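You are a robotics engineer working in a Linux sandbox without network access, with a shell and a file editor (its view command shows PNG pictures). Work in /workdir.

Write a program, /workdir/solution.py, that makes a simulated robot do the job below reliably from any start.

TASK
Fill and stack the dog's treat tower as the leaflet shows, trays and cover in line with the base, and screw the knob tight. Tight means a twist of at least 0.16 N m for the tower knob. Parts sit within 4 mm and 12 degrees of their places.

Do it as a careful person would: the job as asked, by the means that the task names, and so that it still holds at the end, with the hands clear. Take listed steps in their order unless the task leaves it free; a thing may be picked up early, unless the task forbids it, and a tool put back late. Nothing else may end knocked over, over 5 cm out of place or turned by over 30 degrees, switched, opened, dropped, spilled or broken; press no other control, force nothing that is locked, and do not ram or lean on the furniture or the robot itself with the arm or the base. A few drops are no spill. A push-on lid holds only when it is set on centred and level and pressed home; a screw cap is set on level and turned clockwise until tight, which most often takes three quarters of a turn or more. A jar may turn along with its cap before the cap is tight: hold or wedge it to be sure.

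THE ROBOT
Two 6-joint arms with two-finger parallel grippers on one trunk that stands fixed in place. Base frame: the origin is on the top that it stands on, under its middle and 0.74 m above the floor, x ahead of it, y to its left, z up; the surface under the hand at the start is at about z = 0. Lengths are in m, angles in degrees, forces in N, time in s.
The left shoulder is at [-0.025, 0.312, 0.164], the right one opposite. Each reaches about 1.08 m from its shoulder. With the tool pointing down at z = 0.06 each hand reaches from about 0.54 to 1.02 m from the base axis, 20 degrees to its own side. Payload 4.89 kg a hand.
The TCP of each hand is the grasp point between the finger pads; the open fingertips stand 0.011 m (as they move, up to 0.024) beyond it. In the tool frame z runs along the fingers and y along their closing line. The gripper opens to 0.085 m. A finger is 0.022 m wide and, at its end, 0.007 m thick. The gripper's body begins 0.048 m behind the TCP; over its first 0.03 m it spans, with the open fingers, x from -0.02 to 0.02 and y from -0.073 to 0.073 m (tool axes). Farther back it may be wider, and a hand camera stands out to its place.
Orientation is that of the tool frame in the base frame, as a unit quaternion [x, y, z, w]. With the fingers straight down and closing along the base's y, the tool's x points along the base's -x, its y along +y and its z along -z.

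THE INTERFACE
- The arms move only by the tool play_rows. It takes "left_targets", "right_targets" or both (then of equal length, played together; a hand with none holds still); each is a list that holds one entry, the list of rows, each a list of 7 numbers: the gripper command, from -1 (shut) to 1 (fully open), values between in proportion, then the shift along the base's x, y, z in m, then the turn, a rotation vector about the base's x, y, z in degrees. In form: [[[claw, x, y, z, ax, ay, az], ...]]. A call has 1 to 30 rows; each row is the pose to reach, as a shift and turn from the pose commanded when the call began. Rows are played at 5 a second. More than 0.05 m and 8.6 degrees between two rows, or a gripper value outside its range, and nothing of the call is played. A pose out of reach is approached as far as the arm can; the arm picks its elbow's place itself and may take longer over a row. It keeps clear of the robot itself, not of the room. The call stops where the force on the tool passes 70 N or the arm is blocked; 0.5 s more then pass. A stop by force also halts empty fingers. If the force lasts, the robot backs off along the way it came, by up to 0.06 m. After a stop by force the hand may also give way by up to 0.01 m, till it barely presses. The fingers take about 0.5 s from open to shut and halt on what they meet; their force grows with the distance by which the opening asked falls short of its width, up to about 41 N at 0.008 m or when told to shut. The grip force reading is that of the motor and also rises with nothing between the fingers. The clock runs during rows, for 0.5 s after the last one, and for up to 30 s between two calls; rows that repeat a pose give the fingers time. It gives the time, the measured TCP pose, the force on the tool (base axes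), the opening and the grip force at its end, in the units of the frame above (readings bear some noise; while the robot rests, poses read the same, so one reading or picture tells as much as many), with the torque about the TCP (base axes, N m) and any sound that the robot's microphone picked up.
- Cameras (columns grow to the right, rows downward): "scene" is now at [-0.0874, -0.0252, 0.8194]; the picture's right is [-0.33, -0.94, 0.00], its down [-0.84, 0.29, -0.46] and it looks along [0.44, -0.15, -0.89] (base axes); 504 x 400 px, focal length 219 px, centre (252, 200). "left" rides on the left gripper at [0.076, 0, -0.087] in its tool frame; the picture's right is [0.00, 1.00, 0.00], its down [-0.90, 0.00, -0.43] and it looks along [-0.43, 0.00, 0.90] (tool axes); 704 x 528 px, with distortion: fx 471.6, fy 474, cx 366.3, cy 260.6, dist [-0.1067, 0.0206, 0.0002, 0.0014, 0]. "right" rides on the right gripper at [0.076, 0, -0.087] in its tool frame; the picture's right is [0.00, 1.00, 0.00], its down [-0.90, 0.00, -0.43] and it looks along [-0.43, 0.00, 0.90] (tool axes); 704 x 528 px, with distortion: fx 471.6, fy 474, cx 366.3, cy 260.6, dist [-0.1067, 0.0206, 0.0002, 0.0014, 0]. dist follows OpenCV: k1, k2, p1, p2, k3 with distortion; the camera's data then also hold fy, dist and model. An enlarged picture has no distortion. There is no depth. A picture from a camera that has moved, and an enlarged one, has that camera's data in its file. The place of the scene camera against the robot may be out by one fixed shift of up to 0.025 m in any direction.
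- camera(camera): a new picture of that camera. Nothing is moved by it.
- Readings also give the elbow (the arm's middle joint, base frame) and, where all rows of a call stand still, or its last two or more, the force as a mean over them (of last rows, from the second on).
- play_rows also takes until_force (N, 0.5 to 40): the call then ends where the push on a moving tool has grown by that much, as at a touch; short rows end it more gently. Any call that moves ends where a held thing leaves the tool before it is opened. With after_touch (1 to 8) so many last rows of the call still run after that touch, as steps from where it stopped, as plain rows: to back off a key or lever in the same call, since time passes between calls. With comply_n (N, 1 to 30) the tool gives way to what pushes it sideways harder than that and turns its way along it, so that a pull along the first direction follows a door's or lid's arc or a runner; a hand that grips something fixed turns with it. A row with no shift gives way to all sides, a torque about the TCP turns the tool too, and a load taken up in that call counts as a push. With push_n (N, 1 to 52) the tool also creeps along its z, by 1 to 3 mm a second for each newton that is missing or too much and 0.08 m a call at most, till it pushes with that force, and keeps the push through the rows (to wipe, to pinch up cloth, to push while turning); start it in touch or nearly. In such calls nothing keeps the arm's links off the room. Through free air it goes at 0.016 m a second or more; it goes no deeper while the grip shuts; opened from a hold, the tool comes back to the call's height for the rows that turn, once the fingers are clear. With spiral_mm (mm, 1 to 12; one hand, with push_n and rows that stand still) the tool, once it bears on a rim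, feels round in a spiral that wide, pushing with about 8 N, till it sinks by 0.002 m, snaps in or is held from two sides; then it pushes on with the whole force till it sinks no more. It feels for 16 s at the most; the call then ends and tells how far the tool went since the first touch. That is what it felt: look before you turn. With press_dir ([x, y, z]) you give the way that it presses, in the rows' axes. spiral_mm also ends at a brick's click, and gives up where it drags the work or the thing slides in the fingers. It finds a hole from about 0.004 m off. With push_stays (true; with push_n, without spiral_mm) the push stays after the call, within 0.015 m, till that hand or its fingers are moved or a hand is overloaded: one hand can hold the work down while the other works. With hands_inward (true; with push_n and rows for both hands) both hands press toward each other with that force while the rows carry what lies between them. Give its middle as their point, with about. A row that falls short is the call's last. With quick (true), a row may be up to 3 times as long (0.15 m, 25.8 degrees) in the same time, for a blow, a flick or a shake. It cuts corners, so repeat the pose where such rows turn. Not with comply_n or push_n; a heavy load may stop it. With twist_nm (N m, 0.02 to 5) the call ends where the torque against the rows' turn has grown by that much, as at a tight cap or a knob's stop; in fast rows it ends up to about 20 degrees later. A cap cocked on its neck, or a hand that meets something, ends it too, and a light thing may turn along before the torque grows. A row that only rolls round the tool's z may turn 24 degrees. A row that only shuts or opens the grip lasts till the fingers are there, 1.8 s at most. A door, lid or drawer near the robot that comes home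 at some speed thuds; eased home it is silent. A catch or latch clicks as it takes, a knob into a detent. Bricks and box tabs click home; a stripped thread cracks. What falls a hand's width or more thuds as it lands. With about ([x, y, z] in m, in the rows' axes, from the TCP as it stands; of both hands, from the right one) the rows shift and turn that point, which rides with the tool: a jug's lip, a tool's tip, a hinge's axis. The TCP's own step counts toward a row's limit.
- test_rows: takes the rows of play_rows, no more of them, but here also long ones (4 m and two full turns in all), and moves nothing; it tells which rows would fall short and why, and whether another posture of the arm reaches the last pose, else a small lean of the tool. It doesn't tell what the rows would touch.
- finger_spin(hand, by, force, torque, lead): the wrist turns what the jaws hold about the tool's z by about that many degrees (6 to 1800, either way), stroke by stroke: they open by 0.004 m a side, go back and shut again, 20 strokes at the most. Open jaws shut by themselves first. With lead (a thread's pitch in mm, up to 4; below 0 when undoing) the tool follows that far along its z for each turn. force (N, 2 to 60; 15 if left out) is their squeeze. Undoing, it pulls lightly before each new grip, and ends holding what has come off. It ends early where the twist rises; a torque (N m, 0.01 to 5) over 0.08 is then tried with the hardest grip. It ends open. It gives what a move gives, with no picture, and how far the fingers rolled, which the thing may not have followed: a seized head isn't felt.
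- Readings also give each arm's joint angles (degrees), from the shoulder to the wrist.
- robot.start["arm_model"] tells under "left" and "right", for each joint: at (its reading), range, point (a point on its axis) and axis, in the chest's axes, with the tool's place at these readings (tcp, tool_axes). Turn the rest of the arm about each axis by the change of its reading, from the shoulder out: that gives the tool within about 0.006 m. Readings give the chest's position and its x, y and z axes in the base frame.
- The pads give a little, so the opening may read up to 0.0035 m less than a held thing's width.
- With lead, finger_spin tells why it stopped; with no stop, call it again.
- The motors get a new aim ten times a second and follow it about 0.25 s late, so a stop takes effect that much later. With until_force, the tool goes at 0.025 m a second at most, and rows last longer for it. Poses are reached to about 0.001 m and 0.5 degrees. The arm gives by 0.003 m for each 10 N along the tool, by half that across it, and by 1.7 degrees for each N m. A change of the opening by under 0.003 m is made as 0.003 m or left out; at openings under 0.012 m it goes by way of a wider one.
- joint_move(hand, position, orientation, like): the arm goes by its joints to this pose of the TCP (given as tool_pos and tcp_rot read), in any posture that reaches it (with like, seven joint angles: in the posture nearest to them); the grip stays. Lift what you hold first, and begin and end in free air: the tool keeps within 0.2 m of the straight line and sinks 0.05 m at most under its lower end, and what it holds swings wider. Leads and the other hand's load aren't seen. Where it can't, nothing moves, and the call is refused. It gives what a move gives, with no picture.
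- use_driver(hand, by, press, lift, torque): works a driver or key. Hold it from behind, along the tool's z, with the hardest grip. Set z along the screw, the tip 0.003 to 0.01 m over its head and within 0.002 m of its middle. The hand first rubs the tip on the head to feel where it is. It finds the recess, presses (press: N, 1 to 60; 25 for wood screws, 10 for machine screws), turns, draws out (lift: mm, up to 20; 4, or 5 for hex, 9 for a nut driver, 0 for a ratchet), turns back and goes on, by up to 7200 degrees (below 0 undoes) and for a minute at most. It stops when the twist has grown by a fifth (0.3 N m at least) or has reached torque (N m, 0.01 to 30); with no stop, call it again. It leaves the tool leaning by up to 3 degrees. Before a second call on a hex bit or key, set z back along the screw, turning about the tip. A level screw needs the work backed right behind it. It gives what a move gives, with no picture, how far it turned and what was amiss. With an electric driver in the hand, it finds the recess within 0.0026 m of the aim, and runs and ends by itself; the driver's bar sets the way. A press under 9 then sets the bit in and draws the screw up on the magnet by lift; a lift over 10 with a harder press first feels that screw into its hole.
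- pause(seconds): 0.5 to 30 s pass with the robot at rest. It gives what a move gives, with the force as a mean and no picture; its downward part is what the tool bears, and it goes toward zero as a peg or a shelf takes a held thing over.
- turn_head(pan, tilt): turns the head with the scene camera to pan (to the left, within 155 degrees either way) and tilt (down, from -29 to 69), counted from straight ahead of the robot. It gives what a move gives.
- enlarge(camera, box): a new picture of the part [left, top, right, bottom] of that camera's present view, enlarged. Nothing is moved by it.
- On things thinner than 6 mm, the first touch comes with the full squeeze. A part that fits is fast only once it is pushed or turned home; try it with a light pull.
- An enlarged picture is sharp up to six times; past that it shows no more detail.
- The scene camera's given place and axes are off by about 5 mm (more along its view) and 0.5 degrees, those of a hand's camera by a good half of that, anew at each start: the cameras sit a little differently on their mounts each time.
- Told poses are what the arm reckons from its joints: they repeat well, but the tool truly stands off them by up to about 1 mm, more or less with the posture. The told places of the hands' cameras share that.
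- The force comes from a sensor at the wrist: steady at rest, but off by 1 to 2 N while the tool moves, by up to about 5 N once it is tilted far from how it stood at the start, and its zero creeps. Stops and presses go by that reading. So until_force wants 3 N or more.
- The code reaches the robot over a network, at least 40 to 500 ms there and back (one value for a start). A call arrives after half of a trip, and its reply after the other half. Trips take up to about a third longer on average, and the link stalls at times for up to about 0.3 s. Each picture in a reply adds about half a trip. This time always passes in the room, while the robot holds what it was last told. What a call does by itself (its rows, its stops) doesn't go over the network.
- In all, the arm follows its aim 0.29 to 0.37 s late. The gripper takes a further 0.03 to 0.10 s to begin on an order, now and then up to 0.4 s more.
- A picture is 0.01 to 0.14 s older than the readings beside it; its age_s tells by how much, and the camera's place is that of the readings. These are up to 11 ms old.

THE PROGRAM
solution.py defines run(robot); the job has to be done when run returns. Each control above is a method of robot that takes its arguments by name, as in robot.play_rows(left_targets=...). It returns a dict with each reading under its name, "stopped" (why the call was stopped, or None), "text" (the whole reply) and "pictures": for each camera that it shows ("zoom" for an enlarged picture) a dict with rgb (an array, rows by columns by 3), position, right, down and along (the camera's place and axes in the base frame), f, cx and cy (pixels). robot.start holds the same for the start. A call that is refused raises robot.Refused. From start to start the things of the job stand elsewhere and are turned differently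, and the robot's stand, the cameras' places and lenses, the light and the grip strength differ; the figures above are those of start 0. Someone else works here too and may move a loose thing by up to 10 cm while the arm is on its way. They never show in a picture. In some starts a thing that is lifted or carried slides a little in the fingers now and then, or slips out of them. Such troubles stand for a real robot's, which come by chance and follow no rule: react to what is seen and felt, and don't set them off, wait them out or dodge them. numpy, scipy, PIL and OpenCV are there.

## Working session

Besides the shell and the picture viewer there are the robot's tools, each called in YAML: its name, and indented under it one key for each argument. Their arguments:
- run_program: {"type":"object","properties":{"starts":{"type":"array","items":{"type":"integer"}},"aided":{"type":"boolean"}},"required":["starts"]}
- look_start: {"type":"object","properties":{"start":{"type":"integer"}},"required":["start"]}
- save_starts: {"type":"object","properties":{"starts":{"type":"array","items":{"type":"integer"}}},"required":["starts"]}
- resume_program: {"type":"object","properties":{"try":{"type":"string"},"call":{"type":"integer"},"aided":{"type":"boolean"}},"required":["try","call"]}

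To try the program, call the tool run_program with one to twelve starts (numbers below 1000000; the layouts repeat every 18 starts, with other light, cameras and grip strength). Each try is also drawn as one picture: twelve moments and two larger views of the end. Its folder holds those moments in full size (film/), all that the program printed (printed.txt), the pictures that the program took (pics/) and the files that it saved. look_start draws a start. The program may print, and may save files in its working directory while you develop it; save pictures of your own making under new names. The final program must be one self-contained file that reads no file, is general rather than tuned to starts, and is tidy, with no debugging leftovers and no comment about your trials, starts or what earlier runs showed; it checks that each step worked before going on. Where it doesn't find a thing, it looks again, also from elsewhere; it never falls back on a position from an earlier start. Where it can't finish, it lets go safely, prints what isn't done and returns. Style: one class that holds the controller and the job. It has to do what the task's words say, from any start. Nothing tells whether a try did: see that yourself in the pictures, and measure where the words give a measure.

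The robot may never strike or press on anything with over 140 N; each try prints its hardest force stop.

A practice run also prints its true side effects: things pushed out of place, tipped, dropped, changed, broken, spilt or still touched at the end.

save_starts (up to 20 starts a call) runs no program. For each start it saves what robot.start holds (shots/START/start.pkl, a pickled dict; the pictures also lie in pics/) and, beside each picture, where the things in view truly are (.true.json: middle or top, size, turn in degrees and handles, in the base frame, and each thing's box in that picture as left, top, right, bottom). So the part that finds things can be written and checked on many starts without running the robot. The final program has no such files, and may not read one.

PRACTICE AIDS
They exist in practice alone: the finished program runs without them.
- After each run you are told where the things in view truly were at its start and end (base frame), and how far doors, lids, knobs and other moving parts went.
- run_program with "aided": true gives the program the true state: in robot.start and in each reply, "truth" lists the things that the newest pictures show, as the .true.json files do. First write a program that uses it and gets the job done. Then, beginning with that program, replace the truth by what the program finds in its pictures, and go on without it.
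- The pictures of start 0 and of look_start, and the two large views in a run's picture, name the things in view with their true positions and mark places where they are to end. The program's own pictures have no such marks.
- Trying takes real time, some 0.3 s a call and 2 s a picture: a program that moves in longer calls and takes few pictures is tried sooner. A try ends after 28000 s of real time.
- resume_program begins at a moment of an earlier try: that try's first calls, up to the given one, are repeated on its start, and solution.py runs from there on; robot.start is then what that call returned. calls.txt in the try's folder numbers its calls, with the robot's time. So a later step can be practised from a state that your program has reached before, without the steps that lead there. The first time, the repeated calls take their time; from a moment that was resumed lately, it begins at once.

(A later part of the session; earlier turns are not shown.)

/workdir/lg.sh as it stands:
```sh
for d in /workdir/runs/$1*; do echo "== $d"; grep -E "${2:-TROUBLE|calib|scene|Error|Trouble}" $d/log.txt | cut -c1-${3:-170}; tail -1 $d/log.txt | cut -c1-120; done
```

run_program:
  starts: [1,2,3,4,6,8,10,12]
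  aided: true

```text
start 1: the program ran to its end; ended at 59 s after 40 calls; force stops 0; side effects: none; picture: runs/021_start1/film.png
truly, at the start (base frame, m): tower base middle [0.261, -0.03, 0.077], turned -85.0 degrees; blue swing tray middle [0.305, -0.275, 0.012], turned -88.0 degrees; beige bone treat middle [0.112, -0.07, 0.008], turned -165.0 degrees; beige bone treat middle [0.134, 0.011, 0.008], turned -51.0 degrees; yellow swing tray middle [0.073, 0.228, 0.012], turned -141.0 degrees; red bone treat middle [0.398, -0.304, 0.008], turned -138.0 degrees; red bone treat middle [0.381, -0.389, 0.008], turned 35.0 degrees; purple swing tray middle [0.213, -0.304, 0.012], turned -86.0 degrees; green bone treat middle [0.512, -0.371, 0.008], turned 139.0 degrees; teal swing tray middle [0.267, 0.277, 0.012], turned -86.0 degrees; brown bone treat middle [0.471, -0.166, 0.008], turned 141.0 degrees; brown bone treat middle [0.388, -0.076, 0.008], turned 114.0 degrees; orange tower cover middle [0.519, 0.313, 0.006], turned -16.0 degrees; thick washer middle [0.401, -0.228, 0.005], turned -162.0 degrees; tower knob middle [0.396, 0.054, 0.014], turned -170.0 degrees; leaflet middle [0.609, 0.0, 0.133], turned -90.0 degrees
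truly, at the end (base frame, m): tower base middle [0.261, -0.03, 0.077], turned -85.0 degrees; blue swing tray middle [0.305, -0.275, 0.012], turned -88.0 degrees; beige bone treat middle [0.112, -0.07, 0.008], turned -165.0 degrees; beige bone treat middle [0.134, 0.011, 0.008], turned -51.0 degrees; yellow swing tray middle [0.073, 0.228, 0.012], turned -141.0 degrees; red bone treat middle [0.398, -0.304, 0.008], turned -138.0 degrees; red bone treat middle [0.381, -0.389, 0.008], turned 35.0 degrees; purple swing tray middle [0.213, -0.304, 0.012], turned -86.0 degrees; green bone treat middle [0.268, -0.461, 0.008], turned -131.0 degrees; green bone treat middle [0.512, -0.371, 0.008], turned 139.0 degrees; teal swing tray middle [0.267, 0.277, 0.012], turned -86.0 degrees; brown bone treat middle [0.471, -0.166, 0.008], turned 141.0 degrees; brown bone treat middle [0.388, -0.076, 0.008], turned 114.0 degrees; orange tower cover middle [0.519, 0.313, 0.006], turned -16.0 degrees; thick washer middle [0.401, -0.228, 0.005], turned -162.0 degrees; tower knob middle [0.396, 0.054, 0.014], turned -170.0 degrees
tower.TreatTower.Trouble: the right hand has no clear way

start 2: the program ran to its end; ended at 55 s after 41 calls; force stops 0; side effects: none; picture: runs/021_start2/film.png
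truly, at the start (base frame, m): tower base middle [0.322, -0.061, 0.077], turned -92.0 degrees; blue swing tray middle [0.349, -0.324, 0.012], turned -84.0 degrees; beige bone treat middle [0.667, -0.289, 0.008], turned 164.0 degrees; beige bone treat middle [0.48, -0.081, 0.008], turned 25.0 degrees; yellow swing tray middle [0.102, 0.201, 0.012], turned -107.0 degrees; red bone treat middle [0.082, -0.184, 0.008], turned 104.0 degrees; red bone treat middle [0.536, -0.239, 0.008], turned 10.0 degrees; purple swing tray middle [0.261, -0.344, 0.012], turned -92.0 degrees; green bone treat middle [0.155, -0.188, 0.008], turned 141.0 degrees; green bone treat middle [0.442, -0.235, 0.008], turned -115.0 degrees; teal swing tray middle [0.317, 0.233, 0.012], turned -107.0 degrees; brown bone treat middle [0.473, -0.168, 0.008], turned -109.0 degrees; brown bone treat middle [0.396, -0.534, 0.008], turned 62.0 degrees; orange tower cover middle [0.436, 0.222, 0.006], turned -97.0 degrees; thick washer middle [0.18, 0.014, 0.005], turned 122.0 degrees; tower knob middle [0.488, 0.022, 0.014], turned -149.0 degrees
truly, at the end (base frame, m): tower base middle [0.322, -0.061, 0.077], turned -92.0 degrees; blue swing tray middle [0.349, -0.324, 0.012], turned -84.0 degrees; beige bone treat middle [0.48, -0.081, 0.008], turned 25.0 degrees; yellow swing tray middle [0.102, 0.201, 0.012], turned -107.0 degrees; red bone treat middle [0.082, -0.184, 0.008], turned 104.0 degrees; red bone treat middle [0.536, -0.239, 0.008], turned 10.0 degrees; purple swing tray middle [0.261, -0.344, 0.012], turned -92.0 degrees; green bone treat middle [0.155, -0.188, 0.008], turned 141.0 degrees; green bone treat middle [0.442, -0.235, 0.008], turned -115.0 degrees; teal swing tray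 middle [0.317, 0.233, 0.012], turned -107.0 degrees; brown bone treat middle [0.473, -0.168, 0.008], turned -109.0 degrees; brown bone treat middle [0.396, -0.534, 0.008], turned 62.0 degrees; orange tower cover middle [0.436, 0.222, 0.006], turned -97.0 degrees; thick washer middle [0.18, 0.014, 0.005], turned 122.0 degrees; tower knob middle [0.488, 0.022, 0.014], turned -149.0 degrees
tower.TreatTower.Trouble: the right hand has no clear way

start 3: the program ran to its end; ended at 1162 s after 506 calls; force stops 0; side effects: none; picture: runs/021_start3/film.png
truly, at the start (base frame, m): tower base middle [0.184, -0.122, 0.077], turned 171.0 degrees; blue swing tray middle [0.342, -0.469, 0.012], turned -94.0 degrees; beige bone treat middle [0.364, -0.301, 0.008], turned -14.0 degrees; yellow swing tray middle [0.143, 0.091, 0.012], turned -87.0 degrees; red bone treat middle [0.462, -0.13, 0.008], turned -5.0 degrees; red bone treat middle [0.508, -0.455, 0.008], turned 87.0 degrees; green bone treat middle [0.448, -0.325, 0.008], turned -179.0 degrees; green bone treat middle [0.365, -0.18, 0.008], turned 89.0 degrees; teal swing tray middle [0.331, 0.118, 0.012], turned -96.0 degrees; brown bone treat middle [0.416, -0.475, 0.008], turned -115.0 degrees; brown bone treat middle [0.509, -0.571, 0.008], turned 86.0 degrees; orange tower cover middle [0.471, 0.144, 0.006], turned -97.0 degrees; thick washer middle [0.425, -0.018, 0.005], turned 43.0 degrees; tower knob middle [0.388, -0.097, 0.014], turned 116.0 degrees; leaflet middle [0.647, -0.027, 0.133], turned -88.0 degrees
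truly, at the end (base frame, m): tower base middle [0.184, -0.122, 0.077], turned 171.0 degrees; blue swing tray middle [0.184, -0.121, 0.036], turned -9.0 degrees; yellow swing tray middle [0.185, -0.122, 0.059], turned -9.0 degrees; purple swing tray middle [0.184, -0.122, 0.082], turned 171.0 degrees; teal swing tray middle [0.184, -0.122, 0.105], turned -8.0 degrees; orange tower cover middle [0.184, -0.122, 0.122], turned -8.0 degrees; thick washer middle [0.184, -0.122, 0.133], turned 35.0 degrees; tower knob middle [0.184, -0.122, 0.153], turned 126.0 degrees

start 4: the program ran to its end; ended at 51 s after 41 calls; force stops 0; side effects: none; picture: runs/021_start4/film.png
truly, at the start (base frame, m): tower base middle [0.34, 0.05, 0.077], turned -98.0 degrees; blue swing tray middle [0.396, -0.229, 0.012], turned -69.0 degrees; beige bone treat middle [0.517, 0.014, 0.008], turned -61.0 degrees; beige bone treat middle [0.275, 0.231, 0.008], turned 179.0 degrees; yellow swing tray middle [0.098, 0.174, 0.012], turned 78.0 degrees; red bone treat middle [0.507, -0.068, 0.008], turned -38.0 degrees; red bone treat middle [0.59, -0.244, 0.008], turned 21.0 degrees; purple swing tray middle [0.229, -0.228, 0.012], turned -116.0 degrees; green bone treat middle [0.579, -0.124, 0.008], turned 175.0 degrees; green bone treat middle [0.483, -0.387, 0.008], turned 136.0 degrees; teal swing tray middle [0.252, 0.368, 0.012], turned -89.0 degrees; brown bone treat middle [0.624, -0.183, 0.008], turned 16.0 degrees; brown bone treat middle [0.409, -0.401, 0.008], turned 27.0 degrees; orange tower cover middle [0.473, 0.295, 0.006], turned -128.0 degrees; thick washer middle [0.223, 0.143, 0.005], turned -75.0 degrees; tower knob middle [0.188,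 -0.03, 0.014], turned 44.0 degrees
truly, at the end (base frame, m): tower base middle [0.34, 0.05, 0.077], turned -98.0 degrees; blue swing tray middle [0.396, -0.229, 0.012], turned -69.0 degrees; beige bone treat middle [0.517, 0.014, 0.008], turned -61.0 degrees; beige bone treat middle [0.275, 0.231, 0.008], turned 179.0 degrees; yellow swing tray middle [0.098, 0.174, 0.012], turned 78.0 degrees; red bone treat middle [0.507, -0.068, 0.008], turned -38.0 degrees; red bone treat middle [0.59, -0.244, 0.008], turned 21.0 degrees; purple swing tray middle [0.229, -0.228, 0.012], turned -116.0 degrees; green bone treat middle [0.579, -0.124, 0.008], turned 175.0 degrees; green bone treat middle [0.483, -0.387, 0.008], turned 136.0 degrees; teal swing tray middle [0.252, 0.368, 0.012], turned -89.0 degrees; brown bone treat middle [0.624, -0.183, 0.008], turned 16.0 degrees; brown bone treat middle [0.409, -0.401, 0.008], turned 27.0 degrees; orange tower cover middle [0.473, 0.295, 0.006], turned -128.0 degrees; thick washer middle [0.223, 0.143, 0.005], turned -75.0 degrees; tower knob middle [0.188, -0.03, 0.014], turned 44.0 degrees
tower.TreatTower.Trouble: the right hand has no clear way

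start 6: the program ran to its end; ended at 1233 s after 487 calls; force stops 0; side effects: none; picture: runs/021_start6/film.png
truly, at the start (base frame, m): tower base middle [0.209, 0.004, 0.077], turned 11.0 degrees; blue swing tray middle [0.434, -0.263, 0.012], turned -69.0 degrees; beige bone treat middle [0.454, -0.466, 0.008], turned 163.0 degrees; beige bone treat middle [0.12, -0.249, 0.008], turned 96.0 degrees; yellow swing tray middle [0.179, 0.265, 0.012], turned -92.0 degrees; red bone treat middle [0.171, -0.134, 0.008], turned 141.0 degrees; red bone treat middle [0.293, -0.487, 0.008], turned -128.0 degrees; purple swing tray middle [0.295, -0.289, 0.012], turned -99.0 degrees; green bone treat middle [0.644, -0.369, 0.008], turned -3.0 degrees; green bone treat middle [0.175, -0.231, 0.008], turned -85.0 degrees; teal swing tray middle [0.358, 0.22, 0.012], turned -73.0 degrees; brown bone treat middle [0.465, -0.08, 0.008], turned -35.0 degrees; brown bone treat middle [0.272, -0.135, 0.008], turned -89.0 degrees; orange tower cover middle [0.568, 0.198, 0.006], turned 17.0 degrees; thick washer middle [0.387, 0.027, 0.005], turned 103.0 degrees; tower knob middle [0.451, 0.023, 0.014], turned -76.0 degrees
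truly, at the end (base frame, m): tower base middle [0.208, 0.004, 0.077], turned 10.0 degrees; blue swing tray middle [0.208, 0.003, 0.036], turned 10.0 degrees; yellow swing tray middle [0.207, 0.003, 0.059], turned 10.0 degrees; red bone treat middle [0.149, -0.008, 0.059], turned -173.0 degrees; purple swing tray middle [0.208, 0.003, 0.082], turned 11.0 degrees; teal swing tray middle [0.208, 0.003, 0.105], turned 10.0 degrees; brown bone treat middle [0.265, 0.013, 0.105], turned 12.0 degrees; brown bone treat middle [0.15, -0.006, 0.105], turned -164.0 degrees; orange tower cover middle [0.207, 0.004, 0.122], turned 11.0 degrees; thick washer middle [0.208, 0.003, 0.133], turned 114.0 degrees; tower knob middle [0.208, 0.004, 0.153], turned -78.0 degrees

start 8: the program ran to its end; ended at 1145 s after 467 calls; force stops 0; side effects: none; picture: runs/021_start8/film.png
truly, at the start (base frame, m): tower base middle [0.312, -0.121, 0.077], turned -85.0 degrees; blue swing tray middle [0.341, -0.432, 0.012], turned -77.0 degrees; beige bone treat middle [0.456, -0.489, 0.008], turned -178.0 degrees; beige bone treat middle [0.49, -0.07, 0.008], turned 94.0 degrees; yellow swing tray middle [0.104, 0.164, 0.012], turned -72.0 degrees; red bone treat middle [0.559, -0.634, 0.008], turned 45.0 degrees; red bone treat middle [0.347, -0.287, 0.008], turned -168.0 degrees; green bone treat middle [0.606, -0.507, 0.008], turned -180.0 degrees; green bone treat middle [0.464, -0.427, 0.008], turned -175.0 degrees; teal swing tray middle [0.279, 0.13, 0.012], turned -79.0 degrees; brown bone treat middle [0.455, -0.546, 0.008], turned -41.0 degrees; orange tower cover middle [0.453, 0.253, 0.006], turned -145.0 degrees; thick washer middle [0.431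, -0.076, 0.005], turned 173.0 degrees; tower knob middle [0.453, -0.142, 0.014], turned -69.0 degrees; leaflet middle [0.659, -0.151, 0.133], turned -94.0 degrees
truly, at the end (base frame, m): tower base middle [0.312, -0.121, 0.077], turned -85.0 degrees; blue swing tray middle [0.312, -0.122, 0.036], turned -85.0 degrees; yellow swing tray middle [0.311, -0.121, 0.059], turned -85.0 degrees; purple swing tray middle [0.312, -0.121, 0.082], turned -84.0 degrees; teal swing tray middle [0.312, -0.121, 0.105], turned -84.0 degrees; brown bone treat middle [0.318, -0.179, 0.105], turned -85.0 degrees; brown bone treat middle [0.307, -0.064, 0.105], turned 94.0 degrees; orange tower cover middle [0.312, -0.121, 0.122], turned -84.0 degrees; thick washer middle [0.312, -0.122, 0.133], turned 147.0 degrees; tower knob middle [0.312, -0.121, 0.153], turned -83.0 degrees

start 10: the program ran to its end; ended at 951 s after 406 calls; force stops 0; side effects: none; picture: runs/021_start10/film.png
truly, at the start (base frame, m): tower base middle [0.219, -0.095, 0.077], turned -166.0 degrees; blue swing tray middle [0.438, -0.332, 0.012], turned -98.0 degrees; beige bone treat middle [0.522, -0.078, 0.008], turned 178.0 degrees; yellow swing tray middle [0.124, 0.171, 0.012], turned -90.0 degrees; red bone treat middle [0.453, -0.154, 0.008], turned -66.0 degrees; red bone treat middle [0.467, -0.538, 0.008], turned -65.0 degrees; purple swing tray middle [0.218, -0.448, 0.012], turned -108.0 degrees; green bone treat middle [0.585, -0.566, 0.008], turned 32.0 degrees; green bone treat middle [0.525, -0.206, 0.008], turned -66.0 degrees; teal swing tray middle [0.292, 0.119, 0.012], turned -83.0 degrees; brown bone treat middle [0.309, -0.253, 0.008], turned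 37.0 degrees; brown bone treat middle [0.525, -0.433, 0.008], turned 178.0 degrees; orange tower cover middle [0.484, 0.216, 0.006], turned -40.0 degrees; thick washer middle [0.438, -0.07, 0.005], turned -179.0 degrees; tower knob middle [0.237, -0.257, 0.014], turned -52.0 degrees; leaflet middle [0.673, -0.175, 0.133], turned -92.0 degrees
truly, at the end (base frame, m): tower base middle [0.219, -0.095, 0.077], turned -166.0 degrees; blue swing tray middle [0.218, -0.095, 0.036], turned -166.0 degrees; yellow swing tray middle [0.218, -0.095, 0.059], turned -166.0 degrees; purple swing tray middle [0.219, -0.095, 0.082], turned -165.0 degrees; teal swing tray middle [0.219, -0.095, 0.105], turned 15.0 degrees; orange tower cover middle [0.219, -0.095, 0.122], turned 14.0 degrees; thick washer middle [0.219, -0.095, 0.133], turned -154.0 degrees; tower knob middle [0.219, -0.095, 0.153], turned -30.0 degrees

start 12: the program ran to its end; ended at 966 s after 397 calls; force stops 0; side effects: none; picture: runs/021_start12/film.png
truly, at the start (base frame, m): tower base middle [0.246, 0.156, 0.077], turned -128.0 degrees; blue swing tray middle [0.399, -0.16, 0.012], turned -90.0 degrees; beige bone treat middle [0.599, -0.267, 0.008], turned 98.0 degrees; beige bone treat middle [0.263, -0.022, 0.008], turned 96.0 degrees; yellow swing tray middle [0.201, 0.461, 0.012], turned 103.0 degrees; red bone treat middle [0.495, -0.265, 0.008], turned -57.0 degrees; red bone treat middle [0.35, -0.318, 0.008], turned 7.0 degrees; purple swing tray middle [0.199, -0.211, 0.012], turned 36.0 degrees; green bone treat middle [0.506, -0.013, 0.008], turned 65.0 degrees; green bone treat middle [0.421, 0.011, 0.008], turned 3.0 degrees; teal swing tray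 middle [0.335, 0.45, 0.012], turned -104.0 degrees; brown bone treat middle [0.563, -0.112, 0.008], turned 69.0 degrees; brown bone treat middle [0.542, -0.192, 0.008], turned 34.0 degrees; orange tower cover middle [0.494, 0.413, 0.006], turned -91.0 degrees; thick washer middle [0.491, 0.144, 0.005], turned -6.0 degrees; tower knob middle [0.323, -0.067, 0.014], turned 163.0 degrees
truly, at the end (base frame, m): tower base middle [0.245, 0.158, 0.077], turned -135.0 degrees; blue swing tray middle [0.245, 0.157, 0.036], turned -134.0 degrees; yellow swing tray middle [0.245, 0.157, 0.059], turned 46.0 degrees; purple swing tray middle [0.245, 0.157, 0.082], turned 45.0 degrees; teal swing tray middle [0.245, 0.157, 0.105], turned -134.0 degrees; orange tower cover middle [0.245, 0.157, 0.122], turned -134.0 degrees; thick washer middle [0.245, 0.157, 0.133], turned -48.0 degrees; tower knob middle [0.245, 0.158, 0.153], turned 29.0 degrees
```

```bash
cd /workdir; sh lg.sh 021 "TROUBLE|Error|Trouble"; python tl.py 021
```

```text
== /workdir/runs/021_start1
22 22s c15 TROUBLE the base is not in sight 85.10 [ -63.2 -238.3  700.2]
25 44s c15 TROUBLE the right hand has no clear way 85.10 [ -63.  -237.9  729.4]
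28 47s c15 TROUBLE the right hand has no clear way 85.10 [ -63.4 -238.3  735.4]
31 50s c15 TROUBLE the right hand has no clear way 85.10 [ -62.2 -238.7  736.3]
34 53s c15 TROUBLE the right hand has no clear way 85.10 [ -62.2 -238.4  736. ]
37 56s c15 TROUBLE the right hand has no clear way 85.10 [ -62.2 -238.4  736. ]
    raise self.Trouble(f"the {hand} hand has no clear way")
tower.TreatTower.Trouble: the right hand has no clear way

== /workdir/runs/021_start10
97 202s c53 TROUBLE the beige treat is not where it was seen 48.30 [ 333.7 -603.9   51.2]
405 944s c112 placed knob [-0.2  0.9  1.4] 0.24 | err [0.1 0.7 0.4] -0.9
== /workdir/runs/021_start12
328 650s c78 TROUBLE the white washer is not where it was seen 61.90 [489.8 145.3  44.8]
396 959s c110 placed knob [-1.   0.6  2.6] -23.79 | err [-1.6 -1.2  1.6] -0.4
== /workdir/runs/021_start2
23 22s c15 TROUBLE the base is not in sight 85.10 [ -62.6 -237.8  700.4]
26 42s c15 TROUBLE the right hand has no clear way 85.10 [ -62.7 -237.8  730.1]
29 45s c15 TROUBLE the right hand has no clear way 85.10 [ -62.5 -237.6  735.9]
32 47s c15 TROUBLE the right hand has no clear way 85.10 [ -62.5 -237.6  735.7]
35 50s c15 TROUBLE the right hand has no clear way 85.10 [ -62.5 -237.6  735.7]
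38 52s c15 TROUBLE the right hand has no clear way 85.10 [ -62.5 -237.6  735.7]
    raise self.Trouble(f"the {hand} hand has no clear way")
tower.TreatTower.Trouble: the right hand has no clear way

== /workdir/runs/021_start3
209 406s c62 TROUBLE the purple tray didn't seat on the stack 45.20 [ 130.4 -114.2  161.6]
371 718s c108 TROUBLE the orange cover didn't seat on the stack 45.20 [ 239.  -129.3  152.2]
415 820s c139 TROUBLE the orange cover didn't seat on the stack 45.20 [ 131.8 -114.8  158.3]
505 1156s c177 placed knob [-0.  -0.5 -0.2] -135.42 | err [ 0.9 -0.5 -1.2] -0.2
== /workdir/runs/021_start4
23 21s c14 TROUBLE the base is not in sight 85.30 [ -63.4 -238.1  700.4]
26 39s c14 TROUBLE the right hand has no clear way 85.30 [ -63.6 -237.6  730.2]
29 41s c15 TROUBLE the right hand has no clear way 85.30 [ -63.7 -238.3  735.7]
32 44s c15 TROUBLE the right hand has no clear way 85.30 [ -63.7 -238.1  735.4]
35 46s c15 TROUBLE the right hand has no clear way 85.30 [ -63.7 -238.1  735.4]
38 48s c15 TROUBLE the right hand has no clear way 85.30 [ -62.5 -238.   736.6]
    raise self.Trouble(f"the {hand} hand has no clear way")
tower.TreatTower.Trouble: the right hand has no clear way

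== /workdir/runs/021_start6
26 56s c16 TROUBLE the base is not where it was seen 85.30 [247.4 103.3 117.7]
50 100s c30 TROUBLE the base is not where it was seen 85.30 [247.6 102.3 118.4]
225 489s c89 TROUBLE the right hand didn't get there (stopped in row 18 (right hand): the held thing left the tool; the commanded pose is now the measured one) 0.00 [ 394
260 574s c121 TROUBLE the right hand didn't get there (stopped in row 21 (right hand): the held thing left the tool; the commanded pose is now the measured one) 0.00 [ 33
486 1226s c172 placed knob [-1.5 -0.9  1.4] 0.67 | err [-1.4 -1.2  0.4] -0.1
== /workdir/runs/021_start8
330 669s c78 TROUBLE the orange cover didn't seat on the stack 45.20 [ 316.7 -173.9  156.3]
374 771s c107 TROUBLE the orange cover didn't seat on the stack 45.20 [308.1 -67.6 159.6]
466 1138s c144 placed knob [-0.1 -0.2 -0.5] -88.07 | err [ 0.1  0.6 -1.5] -0.8
grip lean | inhand err, drop shift, final x (toward grip end), final y, yaw
40 [-11.7   1.2  -0.3   1.8  -0.1  -0.1  -0.1] [7.  6.4 1.  0.7 0.9 1.  1.9] dist pct [1.2 2.1 2.2 2.4]
```

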